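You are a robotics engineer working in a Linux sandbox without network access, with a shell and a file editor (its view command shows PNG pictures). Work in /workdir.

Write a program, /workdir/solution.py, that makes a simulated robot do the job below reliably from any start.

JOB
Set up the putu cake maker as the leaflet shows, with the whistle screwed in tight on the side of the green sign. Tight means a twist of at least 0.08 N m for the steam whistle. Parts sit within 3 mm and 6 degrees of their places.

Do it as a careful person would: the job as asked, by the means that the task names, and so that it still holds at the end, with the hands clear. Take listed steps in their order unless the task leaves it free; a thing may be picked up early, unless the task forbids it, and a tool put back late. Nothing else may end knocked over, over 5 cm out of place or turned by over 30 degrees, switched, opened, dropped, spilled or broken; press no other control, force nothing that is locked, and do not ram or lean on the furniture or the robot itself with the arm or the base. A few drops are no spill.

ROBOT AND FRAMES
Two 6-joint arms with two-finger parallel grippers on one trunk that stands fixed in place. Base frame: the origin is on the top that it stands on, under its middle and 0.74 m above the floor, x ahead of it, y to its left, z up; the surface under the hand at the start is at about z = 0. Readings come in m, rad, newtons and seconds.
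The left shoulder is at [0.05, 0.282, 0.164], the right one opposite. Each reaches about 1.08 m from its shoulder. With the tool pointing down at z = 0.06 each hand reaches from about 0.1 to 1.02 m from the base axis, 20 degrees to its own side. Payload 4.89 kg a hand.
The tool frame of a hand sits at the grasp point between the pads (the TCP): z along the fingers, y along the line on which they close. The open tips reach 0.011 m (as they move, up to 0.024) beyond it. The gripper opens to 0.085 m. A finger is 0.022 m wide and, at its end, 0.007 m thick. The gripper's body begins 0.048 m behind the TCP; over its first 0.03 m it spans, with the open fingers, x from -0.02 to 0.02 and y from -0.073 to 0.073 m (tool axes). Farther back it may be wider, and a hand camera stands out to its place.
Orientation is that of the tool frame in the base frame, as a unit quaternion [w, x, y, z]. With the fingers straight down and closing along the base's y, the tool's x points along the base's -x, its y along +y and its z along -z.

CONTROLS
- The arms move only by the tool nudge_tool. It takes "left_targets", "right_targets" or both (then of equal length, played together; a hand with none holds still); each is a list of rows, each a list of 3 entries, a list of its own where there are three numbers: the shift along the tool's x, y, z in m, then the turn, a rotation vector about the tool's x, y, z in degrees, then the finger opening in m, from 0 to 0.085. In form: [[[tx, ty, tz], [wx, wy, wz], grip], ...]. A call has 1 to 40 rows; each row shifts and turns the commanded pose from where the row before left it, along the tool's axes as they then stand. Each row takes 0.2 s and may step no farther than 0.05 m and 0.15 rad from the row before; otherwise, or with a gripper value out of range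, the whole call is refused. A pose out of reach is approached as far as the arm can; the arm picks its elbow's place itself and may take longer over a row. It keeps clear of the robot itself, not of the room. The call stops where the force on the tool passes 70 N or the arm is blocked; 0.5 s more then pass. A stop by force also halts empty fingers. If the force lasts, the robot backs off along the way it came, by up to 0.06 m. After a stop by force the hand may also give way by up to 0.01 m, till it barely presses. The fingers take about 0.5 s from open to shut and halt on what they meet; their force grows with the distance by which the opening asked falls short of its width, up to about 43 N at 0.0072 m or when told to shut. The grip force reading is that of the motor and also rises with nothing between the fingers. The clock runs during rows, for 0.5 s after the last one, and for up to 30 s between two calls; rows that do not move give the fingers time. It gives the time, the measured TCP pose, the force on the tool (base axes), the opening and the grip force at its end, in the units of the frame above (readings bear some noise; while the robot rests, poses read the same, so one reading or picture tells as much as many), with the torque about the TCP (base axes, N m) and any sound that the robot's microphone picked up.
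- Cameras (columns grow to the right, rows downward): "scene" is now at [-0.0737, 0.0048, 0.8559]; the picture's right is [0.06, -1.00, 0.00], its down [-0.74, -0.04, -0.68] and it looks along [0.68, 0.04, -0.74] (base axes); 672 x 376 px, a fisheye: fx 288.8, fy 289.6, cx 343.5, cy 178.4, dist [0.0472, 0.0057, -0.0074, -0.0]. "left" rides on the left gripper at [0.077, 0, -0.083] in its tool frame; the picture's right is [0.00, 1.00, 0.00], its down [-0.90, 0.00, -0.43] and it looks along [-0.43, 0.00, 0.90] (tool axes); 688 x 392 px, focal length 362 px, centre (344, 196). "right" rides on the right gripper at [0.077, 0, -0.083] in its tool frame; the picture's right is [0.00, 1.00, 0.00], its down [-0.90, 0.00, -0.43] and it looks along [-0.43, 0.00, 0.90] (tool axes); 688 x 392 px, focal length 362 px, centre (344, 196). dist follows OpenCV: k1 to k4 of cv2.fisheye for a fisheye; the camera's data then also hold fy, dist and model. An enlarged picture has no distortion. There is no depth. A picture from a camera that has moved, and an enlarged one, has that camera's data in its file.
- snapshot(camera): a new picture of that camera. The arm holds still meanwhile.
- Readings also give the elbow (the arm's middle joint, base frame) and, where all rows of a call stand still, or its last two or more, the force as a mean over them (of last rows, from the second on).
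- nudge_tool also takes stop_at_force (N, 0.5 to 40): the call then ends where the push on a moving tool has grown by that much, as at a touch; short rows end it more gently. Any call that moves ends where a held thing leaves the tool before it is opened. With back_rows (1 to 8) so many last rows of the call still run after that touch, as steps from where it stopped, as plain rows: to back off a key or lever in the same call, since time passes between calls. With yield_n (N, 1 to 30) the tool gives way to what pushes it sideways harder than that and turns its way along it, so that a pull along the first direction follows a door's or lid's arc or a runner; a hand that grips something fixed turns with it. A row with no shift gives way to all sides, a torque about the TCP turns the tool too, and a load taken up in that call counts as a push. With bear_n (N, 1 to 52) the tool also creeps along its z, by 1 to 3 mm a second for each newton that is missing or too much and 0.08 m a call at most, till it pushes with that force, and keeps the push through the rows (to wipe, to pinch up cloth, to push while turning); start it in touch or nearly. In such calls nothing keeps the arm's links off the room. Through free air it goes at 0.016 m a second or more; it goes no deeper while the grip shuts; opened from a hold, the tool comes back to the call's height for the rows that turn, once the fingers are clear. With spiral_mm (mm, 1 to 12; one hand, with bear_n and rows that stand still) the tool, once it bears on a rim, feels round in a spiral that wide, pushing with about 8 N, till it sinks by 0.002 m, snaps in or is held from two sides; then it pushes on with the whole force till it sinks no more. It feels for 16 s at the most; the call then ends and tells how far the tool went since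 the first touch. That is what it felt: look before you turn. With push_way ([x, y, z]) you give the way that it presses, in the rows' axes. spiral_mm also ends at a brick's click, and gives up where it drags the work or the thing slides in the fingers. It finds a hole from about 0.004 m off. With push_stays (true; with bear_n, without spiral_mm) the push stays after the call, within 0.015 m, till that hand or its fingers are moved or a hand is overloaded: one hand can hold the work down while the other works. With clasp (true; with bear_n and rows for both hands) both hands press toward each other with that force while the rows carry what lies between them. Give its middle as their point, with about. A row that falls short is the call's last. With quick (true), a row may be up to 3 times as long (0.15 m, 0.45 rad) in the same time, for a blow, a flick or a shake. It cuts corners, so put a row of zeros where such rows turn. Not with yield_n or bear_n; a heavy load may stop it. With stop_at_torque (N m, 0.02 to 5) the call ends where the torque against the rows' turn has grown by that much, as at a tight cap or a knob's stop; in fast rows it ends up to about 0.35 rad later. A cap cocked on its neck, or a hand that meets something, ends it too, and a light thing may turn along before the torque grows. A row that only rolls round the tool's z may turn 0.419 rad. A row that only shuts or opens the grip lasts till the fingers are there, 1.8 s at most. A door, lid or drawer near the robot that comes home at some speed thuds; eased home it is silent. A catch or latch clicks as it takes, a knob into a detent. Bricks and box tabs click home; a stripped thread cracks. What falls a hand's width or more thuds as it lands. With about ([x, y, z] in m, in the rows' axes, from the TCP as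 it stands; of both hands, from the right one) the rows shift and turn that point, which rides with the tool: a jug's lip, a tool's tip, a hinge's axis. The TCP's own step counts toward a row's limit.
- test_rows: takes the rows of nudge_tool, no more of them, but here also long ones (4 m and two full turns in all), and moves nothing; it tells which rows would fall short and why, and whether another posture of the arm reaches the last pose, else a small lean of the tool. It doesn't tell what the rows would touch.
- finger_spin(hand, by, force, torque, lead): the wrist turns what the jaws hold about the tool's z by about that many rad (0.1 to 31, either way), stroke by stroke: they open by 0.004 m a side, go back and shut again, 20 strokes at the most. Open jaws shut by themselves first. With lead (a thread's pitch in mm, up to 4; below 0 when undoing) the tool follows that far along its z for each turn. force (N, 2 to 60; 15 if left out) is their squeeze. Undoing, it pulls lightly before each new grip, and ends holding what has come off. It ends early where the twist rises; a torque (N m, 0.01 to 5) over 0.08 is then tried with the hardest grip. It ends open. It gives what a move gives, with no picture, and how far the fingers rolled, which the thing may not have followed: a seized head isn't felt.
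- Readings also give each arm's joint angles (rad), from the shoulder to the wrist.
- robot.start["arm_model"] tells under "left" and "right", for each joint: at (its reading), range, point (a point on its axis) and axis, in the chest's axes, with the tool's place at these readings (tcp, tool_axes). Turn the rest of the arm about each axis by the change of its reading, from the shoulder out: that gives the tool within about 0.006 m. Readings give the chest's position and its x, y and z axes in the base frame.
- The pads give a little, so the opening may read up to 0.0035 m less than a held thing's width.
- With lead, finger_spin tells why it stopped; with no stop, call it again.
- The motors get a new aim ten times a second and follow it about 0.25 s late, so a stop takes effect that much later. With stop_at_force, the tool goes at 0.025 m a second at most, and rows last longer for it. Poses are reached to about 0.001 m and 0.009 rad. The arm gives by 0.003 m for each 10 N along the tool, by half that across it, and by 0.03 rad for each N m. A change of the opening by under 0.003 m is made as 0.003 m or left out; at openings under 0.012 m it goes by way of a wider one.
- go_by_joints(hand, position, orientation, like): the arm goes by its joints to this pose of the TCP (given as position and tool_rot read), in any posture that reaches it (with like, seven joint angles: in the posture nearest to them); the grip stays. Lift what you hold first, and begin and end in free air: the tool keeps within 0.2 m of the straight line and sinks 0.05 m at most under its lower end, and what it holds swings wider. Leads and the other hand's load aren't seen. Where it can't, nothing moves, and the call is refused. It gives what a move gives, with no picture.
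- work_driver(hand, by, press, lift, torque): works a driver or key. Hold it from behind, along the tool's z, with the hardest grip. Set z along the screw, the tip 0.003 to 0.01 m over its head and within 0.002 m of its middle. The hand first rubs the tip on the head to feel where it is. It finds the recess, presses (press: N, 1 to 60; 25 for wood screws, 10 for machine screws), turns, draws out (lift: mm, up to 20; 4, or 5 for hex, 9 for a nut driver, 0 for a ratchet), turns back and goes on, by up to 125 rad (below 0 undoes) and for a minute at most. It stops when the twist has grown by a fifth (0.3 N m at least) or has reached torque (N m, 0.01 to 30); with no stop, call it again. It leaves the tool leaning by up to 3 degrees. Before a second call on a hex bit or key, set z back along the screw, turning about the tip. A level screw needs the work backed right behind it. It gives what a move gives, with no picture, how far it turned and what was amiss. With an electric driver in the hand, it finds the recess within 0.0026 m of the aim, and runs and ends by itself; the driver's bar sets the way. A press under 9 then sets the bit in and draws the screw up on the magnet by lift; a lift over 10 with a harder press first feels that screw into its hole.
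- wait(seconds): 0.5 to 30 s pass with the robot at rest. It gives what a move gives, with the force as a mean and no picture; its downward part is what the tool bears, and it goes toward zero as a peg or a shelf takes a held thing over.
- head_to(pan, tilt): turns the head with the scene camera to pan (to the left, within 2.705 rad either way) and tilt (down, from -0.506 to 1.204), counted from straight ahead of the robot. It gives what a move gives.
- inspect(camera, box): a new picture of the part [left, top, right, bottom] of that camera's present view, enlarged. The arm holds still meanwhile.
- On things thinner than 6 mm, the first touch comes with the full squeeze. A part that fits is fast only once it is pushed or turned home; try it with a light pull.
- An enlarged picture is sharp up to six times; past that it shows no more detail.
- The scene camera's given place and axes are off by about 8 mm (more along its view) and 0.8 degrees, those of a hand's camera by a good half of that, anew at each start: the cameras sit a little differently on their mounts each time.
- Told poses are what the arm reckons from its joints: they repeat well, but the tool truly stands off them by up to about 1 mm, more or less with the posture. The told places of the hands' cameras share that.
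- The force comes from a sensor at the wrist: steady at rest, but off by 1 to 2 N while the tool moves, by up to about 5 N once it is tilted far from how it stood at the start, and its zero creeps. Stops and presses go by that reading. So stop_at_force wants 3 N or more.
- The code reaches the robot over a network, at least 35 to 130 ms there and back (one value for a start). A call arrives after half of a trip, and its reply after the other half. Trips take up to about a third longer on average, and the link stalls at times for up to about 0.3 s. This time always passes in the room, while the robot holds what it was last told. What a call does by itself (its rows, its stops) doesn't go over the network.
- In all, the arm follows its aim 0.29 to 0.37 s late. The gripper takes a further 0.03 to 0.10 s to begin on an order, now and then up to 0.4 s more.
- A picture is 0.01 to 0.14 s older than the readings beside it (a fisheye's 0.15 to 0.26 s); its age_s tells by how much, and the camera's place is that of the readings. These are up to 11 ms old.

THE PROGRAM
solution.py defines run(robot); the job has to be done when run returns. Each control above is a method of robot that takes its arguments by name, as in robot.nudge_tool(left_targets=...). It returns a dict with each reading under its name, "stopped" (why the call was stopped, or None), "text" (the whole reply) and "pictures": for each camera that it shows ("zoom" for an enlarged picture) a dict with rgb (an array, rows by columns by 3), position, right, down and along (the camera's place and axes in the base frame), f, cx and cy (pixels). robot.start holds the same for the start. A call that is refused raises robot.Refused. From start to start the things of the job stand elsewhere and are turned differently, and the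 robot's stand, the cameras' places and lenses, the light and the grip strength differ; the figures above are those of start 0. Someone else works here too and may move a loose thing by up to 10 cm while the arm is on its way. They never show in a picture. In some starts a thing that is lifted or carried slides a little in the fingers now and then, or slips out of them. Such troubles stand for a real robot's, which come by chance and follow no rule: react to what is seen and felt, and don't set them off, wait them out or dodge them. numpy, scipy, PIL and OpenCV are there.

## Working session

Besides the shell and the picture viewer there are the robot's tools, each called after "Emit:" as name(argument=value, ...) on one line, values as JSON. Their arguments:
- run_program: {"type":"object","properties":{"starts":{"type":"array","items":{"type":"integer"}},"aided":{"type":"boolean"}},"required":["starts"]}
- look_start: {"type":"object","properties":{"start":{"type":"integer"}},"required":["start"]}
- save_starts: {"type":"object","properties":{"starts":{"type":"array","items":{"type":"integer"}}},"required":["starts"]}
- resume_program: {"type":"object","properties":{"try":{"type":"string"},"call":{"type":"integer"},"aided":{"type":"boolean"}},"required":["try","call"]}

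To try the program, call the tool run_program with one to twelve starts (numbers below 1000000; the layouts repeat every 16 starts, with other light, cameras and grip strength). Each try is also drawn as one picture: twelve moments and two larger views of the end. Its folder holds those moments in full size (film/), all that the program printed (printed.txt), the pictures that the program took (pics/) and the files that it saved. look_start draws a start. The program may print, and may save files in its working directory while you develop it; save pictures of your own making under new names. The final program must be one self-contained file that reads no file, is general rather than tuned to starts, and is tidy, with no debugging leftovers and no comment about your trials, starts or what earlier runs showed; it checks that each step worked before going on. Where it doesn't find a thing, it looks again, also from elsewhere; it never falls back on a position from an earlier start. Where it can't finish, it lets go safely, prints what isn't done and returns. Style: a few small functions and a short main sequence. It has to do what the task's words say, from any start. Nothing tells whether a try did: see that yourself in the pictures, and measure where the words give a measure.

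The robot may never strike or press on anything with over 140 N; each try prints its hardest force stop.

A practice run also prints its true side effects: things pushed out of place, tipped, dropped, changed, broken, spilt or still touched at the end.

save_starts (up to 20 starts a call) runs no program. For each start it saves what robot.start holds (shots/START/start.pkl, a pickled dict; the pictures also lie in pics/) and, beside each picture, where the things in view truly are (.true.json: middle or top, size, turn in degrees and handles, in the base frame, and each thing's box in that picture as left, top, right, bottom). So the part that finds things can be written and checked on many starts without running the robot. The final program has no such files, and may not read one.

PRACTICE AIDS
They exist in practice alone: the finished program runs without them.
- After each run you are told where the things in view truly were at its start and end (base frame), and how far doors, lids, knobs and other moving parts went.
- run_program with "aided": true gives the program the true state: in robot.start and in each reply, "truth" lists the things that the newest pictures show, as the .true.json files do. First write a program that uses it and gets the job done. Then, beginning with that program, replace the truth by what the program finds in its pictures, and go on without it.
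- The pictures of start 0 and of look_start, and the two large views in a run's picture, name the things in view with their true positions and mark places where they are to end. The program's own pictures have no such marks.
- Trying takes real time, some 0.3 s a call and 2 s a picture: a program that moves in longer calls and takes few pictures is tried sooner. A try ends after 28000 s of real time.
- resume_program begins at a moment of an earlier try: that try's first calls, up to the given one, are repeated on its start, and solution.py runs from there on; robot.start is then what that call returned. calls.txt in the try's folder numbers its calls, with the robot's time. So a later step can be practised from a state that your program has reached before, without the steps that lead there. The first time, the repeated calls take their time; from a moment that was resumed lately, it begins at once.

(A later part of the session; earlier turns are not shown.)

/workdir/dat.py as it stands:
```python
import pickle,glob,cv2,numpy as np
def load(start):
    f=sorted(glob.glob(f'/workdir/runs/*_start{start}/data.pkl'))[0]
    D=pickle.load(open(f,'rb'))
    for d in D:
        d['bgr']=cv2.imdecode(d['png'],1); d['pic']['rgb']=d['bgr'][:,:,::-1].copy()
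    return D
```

```bash
cd /workdir && cat dev.py sl2.py t39.py ed.py; grep -n "identify\|##\|recheck" runs/033_start50/log.txt | sed -n 12,60p | cut -c1-220
```

```text
import glob,pickle,time
for _f in sorted(glob.glob('/workdir/src/[a-y]*.py')): exec(compile(open(_f).read(),_f,'exec'))
from dat import load
from mont import mont
exec(open('/workdir/draw.py').read())
MOUNT0=np.eye(4); _a=unit([-0.431,0,0.902]); MOUNT0[:3,:3]=np.c_[Y,np.cross(_a,Y),_a]; MOUNT0[:3,3]=[0.077,0,-0.083]
def told(p): return pose(p['position'],turn_of(np.c_[p['right'],p['down'],p['along']]))
BA=pickle.load(open('/workdir/ba.pkl','rb')); TM=pickle.load(open('/workdir/tm.pkl','rb'))
class Fake:
    Refused=RuntimeError
    def __init__(s,start): s.start=pickle.load(open(f'/workdir/shots/{start}/start.pkl','rb'))
FAKE=Fake(0)
def dview(s,d):
    a=Arm(FAKE,d['side']); a.tool=told(d['pic'])@inverse(TM[s,d['side']]); a.width=d['w']; p=d['pic']
    covers=[Thing(Shape("fingers",a.body(a.tool)[0].shape.solids[:6]),a.tool)]+a.body(a.tool)[1:]
    return View(p['rgb'],a.tool@MOUNT0@BA[s,d['side']],p['f'],(p['cx']-.5,p['cy']-.5),covers)
def truthpose(t):
    if 'lid' in t['name']: return Thing(LID,pose(np.array(t['centre'])-[0,0,0.0045],Z*t['yaw']*DEG))
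    if t['name']=='putu boiler': return Thing(BOILER,pose(np.array(t['centre'])+[0,0,0.0375],Z*t['yaw']*DEG))
    if 'board' in t['name']: return Thing(BOARD,pose(np.array(t['centre'])*[1,1,0],Z*t['yaw']*DEG))
    if 'leaflet' in t['name']: return Thing(LEAFLET,pose(np.array(t['centre'])*[1,1,0],Z*t['yaw']*DEG))
    for s in PARTS:
        if s.name in t['name']: return Thing(s,pose(np.array(t['centre'])-s.middle))
SH={s.name:s for s in (LID,BOILER,BOARD,LEAFLET)+PARTS}
def unpack(p): return Thing(assembled([Seat(SH[n],pl,0,0,None,None) for n,pl in p[3]]) if p[0]=='maker' else SH[p[0]],p[1],p[2])
def logview(e):
    a=Arm(FAKE,e['side']); a.tool=e['tool']; a.width=e['width']; a.load=unpack(e['load']) if e['load'] else None
    o=Arm(FAKE,'left' if e['side']=='right' else 'right'); o.tool,o.width=e['other']
    whole,*rest=a.body(a.tool)
    covers=[Thing(Shape("fingers",whole.shape.solids[:6]),a.tool)]+rest+o.body(o.tool)
    return View(cv2.imdecode(e['png'],1)[:,:,::-1].copy(),e['camera'],e['f'],e['centre'],covers)
def getlog(run): return pickle.load(open(glob.glob(f'/workdir/runs/{run}*/log.pkl')[0],'rb'))
# sl2.py cols scale run:idx[n] ...   (n = no overlay)
import sys
from dev import *
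ims=[]; cache={}
for a in sys.argv[3:]:
    run,i=a.split(':'); plain=i.endswith('n'); i=int(i.rstrip('n'))
    if run not in cache: cache[run]=getlog(run+'/../'+run) if False else pickle.load(open(f'runs/{run}/log.pkl','rb'))
    e=cache[run][i]; v=logview(e); v.covers=v.covers[:1]
    im=draw(v,[] if plain else [unpack(p) for p in e['fits']],1); cv2.putText(im,'%s %d %s'%(run[4:],i,e['side']),(5,22),0,.7,(0,255,255),2); ims.append(im)
mont('v/a.png',ims,int(sys.argv[1]),float(sys.argv[2]))
# kinematic test of recovering dropped parts: t39.py name tilt count
from kin import *
import kin
shape=SH[sys.argv[1]]; tilt=float(sys.argv[2]); rng=np.random.default_rng(int(sys.argv[4]) if len(sys.argv)>4 else 0)
def lay(shape,xy,tilt,yaw,floor):
    T=pose(turn=yaw*Z)@pose(turn=tilt*DEG*Y)@pose(-shape.middle)
    return shifted(T,np.r_[xy,floor-Thing(shape,T).skin[:,2].min()])
for n in range(int(sys.argv[3])):
    s=int(rng.choice([0,1,2,3,5,6,8,9,11,13,15])); r=Kin(s); b=Bench(r); kin.WHY[0]=1
    for arm in b.arms: arm.move(shifted(arm.tool,(arm.home[2,3]-0.08-arm.tool[2,3])*Z))
    for arm in b.arms: b.park(arm)
    b.things=world(s); b.maker,=b.all(BOILER); b.things.remove(b.all(LID)[0]); b.maker.pose=levelled(b.maker)@pose(3*MM*Z)@spins(2)[rng.integers(2)]
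    seats=seats_on(b.maker); k={WHISTLE:0,NOZZLE:1,STRAINER:5,MOULD:9}[shape]+(0 if shape is WHISTLE else int(rng.integers(4)))
    b.set_filled(seats[:k]); src=b.all(shape)[0].middle
    b.things=[t for t in b.things if t.shape not in PARTS[:PARTS.index(shape)+1]]
    board,=b.all(BOARD)
    while True:
        u=rng.uniform(); xy=(u*src+(1-u)*b.maker.pose[:3,3])[:2]+rng.normal(0,.06,2)
        floor=.090 if b.maker.distance(np.r_[xy,.089])<0 else .012 if board.distance(np.r_[xy,.011])<0 else 0
        w=Thing(shape,lay(shape,xy,tilt,rng.uniform(0,7),floor+.2*MM),1)
        if min(between(w,t) for t in b.things+[MAST]+b.arms[0].body(b.arms[0].tool)+b.arms[1].body(b.arms[1].tool))>0 and xy[0]>.05: break
    near=min((round(between(w,t,.1)*1e3),t.shape.name) for t in b.on_board(None)+[MAST] if floor<.05 or t is not b.maker)
    b.things.append(w); out=[]
    if len(sys.argv)>5 and n!=int(sys.argv[5]): continue
    def rc(bench,view,t,*a):
        return True
    G['recheck']=rc; G['check_load']=G['scan']=G['sight']=G['look_again']=G['screw_in']=lambda *a: None; b.picture=lambda *a: None; G['sits']=lambda bench,arm,part,seat: norm(seat.offset(part))<.01 and (part.score>0 or len(bench.filled)==12 or arm.width<.07)
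    def rf(bench,part,choose):
        arm,g=kin._rf(bench,part,choose)
        if not arm: return arm,g
        r.gw=g.width
        out.append('%s(t%d l%d w%d c%.1f)'%(arm.side[0].upper(),round(angle(part.axis,Z)/DEG),round(angle(arm.tool[:3,2],-Z)/DEG),g.width*1e3,g.cost)); return arm,g
    def lg(arm,o): out.append('>%d'%round(angle(arm.tool[:3,2],-Z)/DEG)); kin._lg(arm,o)
    def pt(bench,arm,seat):
        p=kin._pt(bench,arm,seat)
        if p and not seat.depth:
            t=angle(p.axis,Z)/DEG; out.append('REST%d'%round(t))
            t={STRAINER:0 if t<50 else 105 if t<120 else 180,NOZZLE:0 if t<10 else 61 if t<120 else 180}.get(shape,t)
            p.pose=lay(shape,p.middle[:2],t,heading(p.axis),.012); p.score=1
        return p
    G['reach_for']=rf; G['let_go']=lg; G['put']=pt; t0=time.time(); G['print']=lambda *a: out.append('['+a[0][8:]+']') if not out or out[-1][1:-1]!=a[0][8:] else None
    where=(w.middle*1e3).round()
    try: persist(b,fill,seats[k])
    except Defeat as e: out.append('FAILED')
    print(s,where,near,' '.join(out)[:230],'cpu %.0f'%(time.time()-t0),flush=True)
    if len(sys.argv)>5 and (arm:=b.holder()):
        from t40 import worst
        g=Grasp(inverse(arm.load.pose),arm.grip); print('grip',arm.grip,arm.side,'dead ends',len(b.dead_ends))
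        for seat in [seats[k],*resting_places(b,arm.held)]:
            tools=pose(seat.short*Z)@seat.poses@g.pose; c=awkwardness(arm,tools); P=Planner(b)
            print(seat.place,np.isfinite(c).sum(),P.way(arm,g,seat),[worst(arm,P.obstacles[arm],tools[i],arm.grip) for i in np.argsort(c)[:3]])
def sub(f,*pairs):
    p='/workdir/src/'+f+'.py' if '/' not in f else f; s=open(p).read()
    for a,b in zip(pairs[::2],pairs[1::2]):
        assert s.count(a)==1,(f,s.count(a),a[:70])
        s=s.replace(a,b)
    open(p,'w').write(s)
18:c42 t76 p17 identify [488.  84.  13.] -> strainer [494.4  87.8  24.4] tilt 1 yaw 0.0 score 0.47 err [-0.6  0.8  1.4] (true tilt 0)
19:c43 t76 p18 identify [150. 119.  13.] -> nozzle [175.4 116.8  30.7] tilt 1 yaw -0.0 score 0.58 err [ 0.4 -0.2 -1.3] (true tilt 0)
40:c55 t119 p22 recheck True lid [ 429.9 -104.    29.6] tilt 0 yaw -91.0 score 0.72 moved [-0.9  1.   0.8] 0.6 deg err [-0.1  1.  -0.4] (true tilt 0)
43:c61 t129 p22 ## Mishap: the fingers missed the lid.
49:c79 t162 p28 recheck True lid [388.6 -72.1  29.9] tilt 0 yaw -90.6 score 0.64 moved [-0.6  0.5  0.2] 0.4 deg err [ 0.6  0.9 -0.1] (true tilt 0)
55:c94 t186 p30 recheck True lid [ 249.8 -167.9   94.8] tilt 0 yaw 107.7 score 0.77 moved [0.2 0.1 0.2] 0.2 deg err [ 0.8  0.1 -0.2] (true tilt 0)
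58:c97 t191 p31 recheck True whistle [ 289.9 -413.2   47.7] tilt 2 yaw 0.0 score 0.51 moved [5.4 0.3 2.6] 4.6 deg err [-0.1 -1.2 -1.3] (true tilt 0)
64:c104 t201 p31 ## Mishap: the right arm was stopped: TESTDROP whistle.
65:c113 t209 p34 identify [ 303. -414.   13.] -> whistle [ 329.6 -412.6   22.3] tilt 100 yaw -178.9 score 0.32 err [ 2.6 -0.6 -4.7] (true tilt 104)
66:c114 t209 p35 identify [ 344. -412.   13.] -> whistle [ 331.1 -413.4   14.2] tilt 101 yaw 179.3 score 0.33 err [  4.1  -1.4 -12.8] (true tilt 104)
70:c117 t221 p36 identify [ 302. -156.   81.] -> whistle [ 258.6 -162.   111.1] tilt 1 yaw 0.0 score 0.00 err [-68.4 250.   84.1] (true tilt 104)
71:c117 t221 p36 recheck False whistle [ 287.9 -155.7  111. ] tilt 0 yaw 107.7 score 0.00 moved [0. 0. 0.] 0.0 deg err [-39.1 256.3  84. ] (true tilt 104)
73:c121 t226 p38 identify [ 299. -420.   13.] -> whistle [ 330.8 -417.2   22.2] tilt 89 yaw 12.9 score 0.20 err [ 3.8 -5.2 -4.8] (true tilt 104)
74:c122 t226 p39 identify [ 346. -413.   13.] -> whistle [ 329.6 -417.4   14.3] tilt 98 yaw -174.5 score 0.29 err [  2.6  -5.4 -12.7] (true tilt 104)
75:c123 t226 p40 identify [374.  99.  13.] -> strainer [393.6  97.9  23.6] tilt 8 yaw -0.0 score 0.04 err [ 27.6 -40.1   0.6] (true tilt 0)
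77:c127 t240 p42 identify [ 302. -422.   13.] -> whistle [ 279.8 -385.5   40.9] tilt 4 yaw 0.1 score 0.10 err [-47.2  26.5  13.9] (true tilt 104)
78:c128 t240 p43 identify [185. -37.  91.] -> whistle [177.7 -30.9 100. ] tilt 89 yaw -162.6 score 0.08 err [-149.3  381.1   73. ] (true tilt 104)
81:c139 t263 p46 identify [ 295. -413.   13.] -> whistle [ 326.9 -412.5   18.9] tilt 92 yaw 177.4 score 0.33 err [-0.1 -0.5 -8.1] (true tilt 104)
82:c140 t263 p47 identify [ 340. -412.   13.] -> whistle [ 327.  -412.5   18.9] tilt 92 yaw -174.1 score 0.34 err [-0.  -0.5 -8.1] (true tilt 104)
84:c144 t274 p49 recheck True strainer [366.5 138.3  22.7] tilt 0 yaw -0.0 score 0.54 moved [ 0.1 -0.9 -1.1] 0.2 deg err [ 0.5  0.3 -0.3] (true tilt 0)
87:c155 t290 p52 identify [ 308. -412.   13.] -> whistle [ 321.5 -412.    20.1] tilt 86 yaw 180.0 score 0.27 err [-5.5 -0.  -6.9] (true tilt 104)
88:c156 t290 p53 identify [ 348. -410.   13.] -> whistle [ 324.5 -412.2   10. ] tilt 89 yaw -178.8 score 0.30 err [ -2.5  -0.2 -17. ] (true tilt 104)
90:c160 t302 p55 identify [ 287. -412.   13.] -> whistle [ 325.1 -413.3   42.2] tilt 3 yaw -0.0 score 0.12 err [-1.9 -1.3 15.2] (true tilt 104)
91:c161 t302 p56 identify [ 335. -411.   13.] -> whistle [ 324.7 -411.3   22.3] tilt 107 yaw -177.5 score 0.34 err [-2.3  0.7 -4.7] (true tilt 104)
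94:c170 t325 p59 identify [149. -58.  91.] -> whistle [142.2 -25.7 100.1] tilt 90 yaw -89.7 score 0.12 err [-184.8  386.3   73.1] (true tilt 104)
95:c171 t325 p60 identify [215.  95.  13.] -> whistle [233.7  93.8  21.5] tilt 99 yaw -3.2 score 0.25 err [-93.3 505.8  -5.5] (true tilt 104)
97:c177 t343 p62 identify [ 294. -407.   13.] -> strainer [ 297.  -428.2   37.2] tilt 113 yaw 82.1 score 0.21 err [-198.  -515.2   14.2] (true tilt 0)
99:c181 t352 p64 identify [ 299. -420.   13.] -> whistle [ 329.9 -412.9   25.1] tilt 104 yaw -172.0 score 0.39 err [ 2.9 -0.9 -1.9] (true tilt 104)
100:c182 t352 p65 identify [213.  91.  13.] -> whistle [235.6  92.4  22.7] tilt 78 yaw -1.4 score 0.18 err [-91.4 504.4  -4.3] (true tilt 104)
103:c185 t371 p66 identify [ 330. -413.   10.] -> whistle [ 327.9 -411.2   24.4] tilt 100 yaw -178.9 score 0.31 err [ 0.9  0.8 -2.6] (true tilt 104)
104:c185 t371 p66 recheck True whistle [ 327.7 -411.2   26.4] tilt 103 yaw -171.4 score 0.33 moved [-2.3  1.6  0.7] 1.3 deg err [ 0.7  0.8 -0.6] (true tilt 104)
106:c185 t371 p66 ## Mishap: there is no way to grip a whistle.
107:c194 t383 p69 identify [ 328. -412.   12.] -> whistle [ 328.4 -412.7   25.9] tilt 102 yaw -178.1 score 0.30 err [ 1.4 -0.7 -1.1] (true tilt 104)
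108:c194 t383 p69 recheck True whistle [ 328.4 -412.7   25.8] tilt 103 yaw -171.4 score 0.31 moved [ 0.7 -1.4 -0.5] 0.2 deg err [ 1.4 -0.7 -1.2] (true tilt 104)
109:c195 t383 p70 identify [ 287. -414.   13.] -> whistle [ 289.8 -408.3   42.8] tilt 3 yaw -0.0 score 0.07 err [-37.2   3.7  15.8] (true tilt 104)
113:c198 t394 p71 identify [ 303. -156.   81.] -> whistle [ 258.5 -161.9  110.8] tilt 1 yaw -0.0 score 0.00 err [-68.5 250.1  83.8] (true tilt 104)
114:c198 t394 p71 recheck False whistle [ 288.  -155.7  110.6] tilt 0 yaw 107.7 score 0.00 moved [0. 0. 0.] 0.0 deg err [-39.  256.3  83.6] (true tilt 104)
117:c201 t403 p72 identify [ 329. -413.   11.] -> whistle [ 328.8 -411.7   19.3] tilt 101 yaw -174.6 score 0.31 err [ 1.8  0.3 -7.7] (true tilt 104)
118:c201 t403 p72 recheck True whistle [ 328.8 -411.7   19.3] tilt 101 yaw -174.6 score 0.31 moved [ 0.2  0.9 -7.4] 2.0 deg err [ 1.8  0.3 -7.7] (true tilt 104)
120:c201 t403 p72 ## Mishap: there is no way to grip a whistle.
121:c210 t413 p75 identify [ 329. -412.    5.] -> whistle [ 329.8 -412.    11. ] tilt 99 yaw -179.2 score 0.33 err [  2.8   0.  -16. ] (true tilt 104)
122:c210 t413 p75 recheck True whistle [ 329.4 -412.    14.3] tilt 102 yaw -175.0 score 0.35 moved [ 0.7 -0.2 -4.5] 0.8 deg err [  2.4   0.  -12.7] (true tilt 104)
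123:c211 t413 p76 identify [ 289. -413.   13.] -> whistle [ 296.1 -412.7   41.8] tilt 2 yaw -0.0 score 0.07 err [-30.9  -0.7  14.8] (true tilt 104)
127:c214 t425 p77 identify [ 309. -154.   81.] -> whistle [ 257.8 -161.7  110.5] tilt 1 yaw -0.0 score 0.00 err [-69.2 250.3  83.5] (true tilt 104)
128:c214 t425 p77 recheck False whistle [ 287.9 -155.6  110.5] tilt 0 yaw 107.8 score 0.00 moved [0. 0. 0.] 0.0 deg err [-39.1 256.4  83.5] (true tilt 104)
131:c217 t438 p78 identify [ 330. -412.    0.] -> whistle [ 328.9 -412.8    9.4] tilt 83 yaw 0.9 score 0.33 err [  1.9  -0.8 -17.6] (true tilt 104)
132:c217 t438 p78 recheck True whistle [ 328.8 -412.6   21. ] tilt 87 yaw -1.0 score 0.33 moved [-1.2 -1.1 -0.8] 14.7 deg err [ 1.8 -0.6 -6. ] (true tilt 104)
134:c217 t438 p78 ## Mishap: there is no way to grip a whistle.
135:c226 t452 p81 identify [ 288. -412.   13.] -> whistle [ 294.6 -413.1   41.6] tilt 1 yaw 0.0 score 0.08 err [-32.4  -1.1  14.6] (true tilt 104)
```

```bash
cd /workdir && grep -n "identify\|##\|recheck\|no grasp" runs/033_start66/log.txt | sed -n 12,70p | cut -c1-220
```

```text
18:c42 t84 p17 identify [333. 270.  13.] -> nozzle [336.9 255.5  30.9] tilt 1 yaw -0.0 score 0.55 err [ 0.9  0.5 -1.1] (true tilt 0)
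19:c43 t84 p18 identify [150. 116.  13.] -> nozzle [175.6 116.9  30.1] tilt 1 yaw -0.0 score 0.66 err [ 0.6 -0.1 -1.9] (true tilt 0)
40:c55 t128 p22 recheck True lid [ 429.4 -104.5   29.7] tilt 0 yaw -90.9 score 0.58 moved [ 0.1 -0.4  0.1] 1.5 deg err [-0.6  0.5 -0.3] (true tilt 0)
46:c70 t152 p24 recheck True lid [ 248.1 -166.6   95.4] tilt 0 yaw 107.9 score 0.58 moved [-0.   0.7  0.6] 0.2 deg err [0.1 0.4 0.4] (true tilt 0)
49:c73 t158 p25 identify [ 295. -416.   21.] -> whistle [ 289.5 -412.3   49.4] tilt 0 yaw -0.0 score 0.29 err [-0.5 -0.3  0.4] (true tilt 0)
50:c73 t158 p25 recheck True whistle [ 289.5 -412.3   49.5] tilt 0 yaw -0.2 score 0.40 moved [ 5.3  3.4 -1.8] 6.5 deg err [-0.5 -0.3  0.5] (true tilt 0)
51:c76 t163 p26 identify [ 293. -412.   20.] -> whistle [ 291.2 -412.5   48. ] tilt 3 yaw 0.0 score 0.37 err [ 1.2 -0.5 -1. ] (true tilt 0)
52:c76 t163 p26 recheck True whistle [ 291.2 -412.5   47.9] tilt 3 yaw -0.2 score 0.43 moved [ 3.  -0.3 -1.5] 2.7 deg err [ 1.2 -0.5 -1.1] (true tilt 0)
58:c83 t176 p26 ## Mishap: the right arm was stopped: TESTDROP whistle.
59:c92 t184 p29 identify [ 290. -422.   13.] -> whistle [ 289.7 -442.7   25. ] tilt 113 yaw 88.1 score 0.29 err [-0.3  0.3 -5. ] (true tilt 114)
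60:c93 t184 p30 identify [ 290. -465.   13.] -> whistle [ 290.  -443.5   19.7] tilt 111 yaw 88.2 score 0.26 err [ -0.   -0.5 -10.3] (true tilt 114)
64:c96 t196 p31 identify [ 301. -154.   82.] -> whistle [ 256.8 -160.   111.5] tilt 1 yaw -0.0 score 0.00 err [-33.2 283.   81.5] (true tilt 114)
65:c96 t196 p31 recheck False whistle [ 286.3 -154.2  111.3] tilt 0 yaw 107.9 score 0.00 moved [0. 0. 0.] 0.0 deg err [ -3.7 288.8  81.3] (true tilt 114)
67:c100 t201 p33 identify [ 291. -444.   13.] -> whistle [ 289.7 -449.8   11.5] tilt 104 yaw 89.0 score 0.25 err [ -0.3  -6.8 -18.5] (true tilt 114)
69:c104 t208 p35 identify [187. -36.  91.] -> nozzle [206.1 -40.9 110. ] tilt 3 yaw -0.1 score 0.02 err [  31.1 -157.9   78. ] (true tilt 0)
72:c115 t226 p38 identify [ 289. -463.   13.] -> whistle [ 288.2 -442.2   19.7] tilt 79 yaw 90.0 score 0.15 err [ -1.8   0.8 -10.3] (true tilt 114)
73:c116 t226 p39 identify [ 286. -421.   13.] -> whistle [ 287.8 -435.    20.4] tilt 78 yaw 90.4 score 0.12 err [-2.2  8.  -9.6] (true tilt 114)
77:c130 t252 p43 identify [ 292. -463.   13.] -> strainer [ 283.8 -438.8   48.2] tilt 101 yaw -9.5 score 0.17 err [-211.2 -525.8   25.2] (true tilt 0)
78:c131 t252 p44 identify [ 293. -419.   13.] -> strainer [ 287.  -441.7   29. ] tilt 101 yaw -8.9 score 0.14 err [-208.  -528.7    6. ] (true tilt 0)
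80:c135 t266 p46 identify [ 285. -465.   13.] -> mould [ 299.6 -427.4   32.2] tilt 90 yaw -120.9 score 0.21 err [-48.4  14.6  -9.8] (true tilt 0)
81:c136 t266 p47 identify [ 278. -421.   13.] -> whistle [ 283.4 -443.5   18.5] tilt 90 yaw -49.8 score 0.16 err [ -6.6  -0.5 -11.5] (true tilt 114)
84:c145 t289 p50 identify [219.  97.  13.] -> strainer [221.8  93.4  29.9] tilt 105 yaw 90.1 score 0.16 err [-79.2 -93.6   6.9] (true tilt 0)
86:c151 t302 p52 identify [ 289. -460.   13.] -> whistle [ 289.9 -439.9   23.2] tilt 111 yaw 88.5 score 0.37 err [-0.1  3.1 -6.8] (true tilt 114)
88:c151 t302 p52 no grasp
89:c154 t311 p53 identify [ 290. -440.    6.] -> whistle [ 290.6 -444.3    8.7] tilt 104 yaw 86.8 score 0.29 err [  0.6  -1.3 -21.3] (true tilt 114)
90:c154 t311 p53 recheck True whistle [ 290.  -442.6   25. ] tilt 112 yaw 88.5 score 0.30 moved [ 0.6 -2.8  2.2] 1.1 deg err [ 0.   0.4 -5. ] (true tilt 114)
92:c154 t311 p53 ## Mishap: there is no way to grip a whistle.
93:c163 t320 p56 identify [ 290. -443.    7.] -> whistle [ 290.2 -442.1   16.8] tilt 82 yaw 90.3 score 0.18 err [  0.2   0.9 -13.2] (true tilt 114)
94:c163 t320 p56 recheck True whistle [ 289.9 -443.    25.1] tilt 113 yaw 88.5 score 0.28 moved [-0.2 -0.6  0.6] 1.1 deg err [-0.1  0.  -4.9] (true tilt 114)
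98:c166 t326 p57 identify [ 301. -155.   81.] -> whistle [ 256.8 -160.6  110.5] tilt 0 yaw -0.0 score 0.00 err [-33.2 282.4  80.5] (true tilt 114)
99:c166 t326 p57 recheck False whistle [ 286.8 -154.8  110.5] tilt 0 yaw 107.7 score 0.00 moved [0. 0. 0.] 0.0 deg err [ -3.2 288.2  80.5] (true tilt 114)
101:c169 t339 p58 identify [ 290. -436.    7.] -> whistle [ 291.2 -437.2    9.8] tilt 98 yaw 87.3 score 0.34 err [  1.2   5.8 -20.2] (true tilt 114)
102:c169 t339 p58 recheck True whistle [ 291.2 -437.2    9.8] tilt 98 yaw 87.3 score 0.34 moved [  1.7   7.7 -22.3] 14.2 deg err [  1.2   5.8 -20.2] (true tilt 114)
103:c169 t339 p58 no grasp
104:c172 t351 p59 identify [ 291. -437.   -3.] -> whistle [ 289.3 -457.5   26.5] tilt 2 yaw -0.0 score 0.11 err [ -0.7 -14.5  -3.5] (true tilt 114)
105:c172 t351 p59 recheck False whistle [ 291.2 -437.2    9.8] tilt 98 yaw 87.3 score 0.16 moved [0. 0. 0.] 0.0 deg err [  1.2   5.8 -20.2] (true tilt 114)
107:c172 t351 p59 ## Mishap: there is no way to grip a whistle.
108:c181 t361 p62 identify [ 290. -420.   13.] -> whistle [ 289.4 -461.4   42.2] tilt 8 yaw -0.1 score 0.11 err [ -0.6 -18.4  12.2] (true tilt 114)
109:c182 t361 p63 identify [ 290. -463.   13.] -> whistle [ 292.  -426.8   21.4] tilt 88 yaw 89.3 score 0.20 err [ 2.  16.2 -8.6] (true tilt 114)
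113:c187 t379 p64 identify [ 301. -155.   81.] -> whistle [ 256.5 -160.8  110.4] tilt 2 yaw 0.0 score 0.00 err [-33.5 282.2  80.4] (true tilt 114)
114:c187 t379 p64 recheck False whistle [ 286.5 -154.7  110.4] tilt 0 yaw 107.8 score 0.00 moved [0. 0. 0.] 0.0 deg err [ -3.5 288.3  80.4] (true tilt 114)
116:c193 t390 p66 identify [ 291. -439.   13.] -> whistle [ 290.2 -439.4   39.1] tilt 3 yaw -0.1 score 0.11 err [0.2 3.6 9.1] (true tilt 114)
118:c197 t399 p68 identify [186. -36.  91.] -> nozzle [203.8 -42.2 111.4] tilt 4 yaw -0.1 score 0.02 err [  28.8 -159.2   79.4] (true tilt 0)
121:c208 t419 p71 identify [ 289. -463.   13.] -> whistle [ 299.5 -424.    41.7] tilt 2 yaw 0.0 score 0.07 err [ 9.5 19.  11.7] (true tilt 114)
122:c209 t419 p72 identify [ 285. -421.   13.] -> strainer [ 287.8 -404.9   23.8] tilt 4 yaw 0.1 score 0.07 err [-207.2 -491.9    0.8] (true tilt 0)
124:c213 t432 p74 recheck True strainer [366.4 137.7  25.6] tilt 0 yaw -0.0 score 0.47 moved [0.6 0.1 0.4] 0.8 deg err [ 0.4 -0.3  2.6] (true tilt 0)
127:c224 t451 p77 identify [ 291. -462.   13.] -> whistle [ 291.2 -445.    21.4] tilt 89 yaw -101.5 score 0.16 err [ 1.2 -2.  -8.6] (true tilt 114)
128:c225 t451 p78 identify [ 294. -418.   13.] -> whistle [ 283.5 -456.7   42.7] tilt 1 yaw 0.0 score 0.08 err [ -6.5 -13.7  12.7] (true tilt 114)
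132:c237 t478 p82 identify [218.  95.  13.] -> mould [235.9 101.7  31.3] tilt 86 yaw -1.0 score 0.17 err [ 31.9 489.7 -10.7] (true tilt 0)
134:c243 t494 p84 identify [ 288. -461.   13.] -> whistle [ 289.5 -440.7   22.5] tilt 111 yaw 92.4 score 0.33 err [-0.5  2.3 -7.5] (true tilt 114)
135:c244 t494 p85 identify [ 283. -409.   13.] -> whistle [ 289.3 -440.4   21.7] tilt 111 yaw 89.8 score 0.35 err [-0.7  2.6 -8.3] (true tilt 114)
137:c248 t511 p87 identify [ 301. -443.   13.] -> whistle [ 276.3 -438.9   31.4] tilt 7 yaw -0.0 score 0.10 err [-13.7   4.1   1.4] (true tilt 114)
139:c252 t519 p89 identify [214.  94.  13.] -> strainer [219.8 106.4  23.2] tilt 1 yaw 0.0 score 0.06 err [-81.2 -80.6   0.2] (true tilt 0)
142:c263 t540 p92 identify [ 290. -463.   13.] -> whistle [ 283.7 -459.1   42.8] tilt 1 yaw -0.0 score 0.12 err [ -6.3 -16.1  12.8] (true tilt 114)
143:c264 t540 p93 identify [ 292. -418.   13.] -> strainer [ 285.2 -443.1   28.7] tilt 106 yaw -0.1 score 0.12 err [-209.8 -530.1    5.7] (true tilt 0)
145:c268 t553 p95 identify [714. -58.  13.] -> nozzle [694.7 -59.7  31.1] tilt 39 yaw -0.1 score 0.17 err [ 231.7 -291.7   -0.9] (true tilt 0)
147:c274 t567 p97 recheck True strainer [304.3 186.   21.5] tilt 0 yaw -0.0 score 0.53 moved [ 4.1 -3.9  0.5] 1.2 deg err [ 3.3 -1.  -1.5] (true tilt 0)
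148:c275 t567 p98 recheck True nozzle [301.1 101.   33.7] tilt 1 yaw 0.0 score 0.72 moved [ 2.3 -3.5  1.7] 1.8 deg err [ 2.1 -1.  -0.3] (true tilt 0)
149:c276 t567 p99 identify [177. 322.  13.] -> mould [174.4 355.   33.3] tilt 86 yaw 89.9 score 0.11 err [-29.6 743.   -8.7] (true tilt 0)
```

```bash
cd /workdir && OMP_NUM_THREADS=1 python3 sl2.py 3 0.75 033_start50:34n 033_start50:64 033_start50:69n 033_start66:29n 033_start66:52 033_start66:53n
```

```text
(no output)
```

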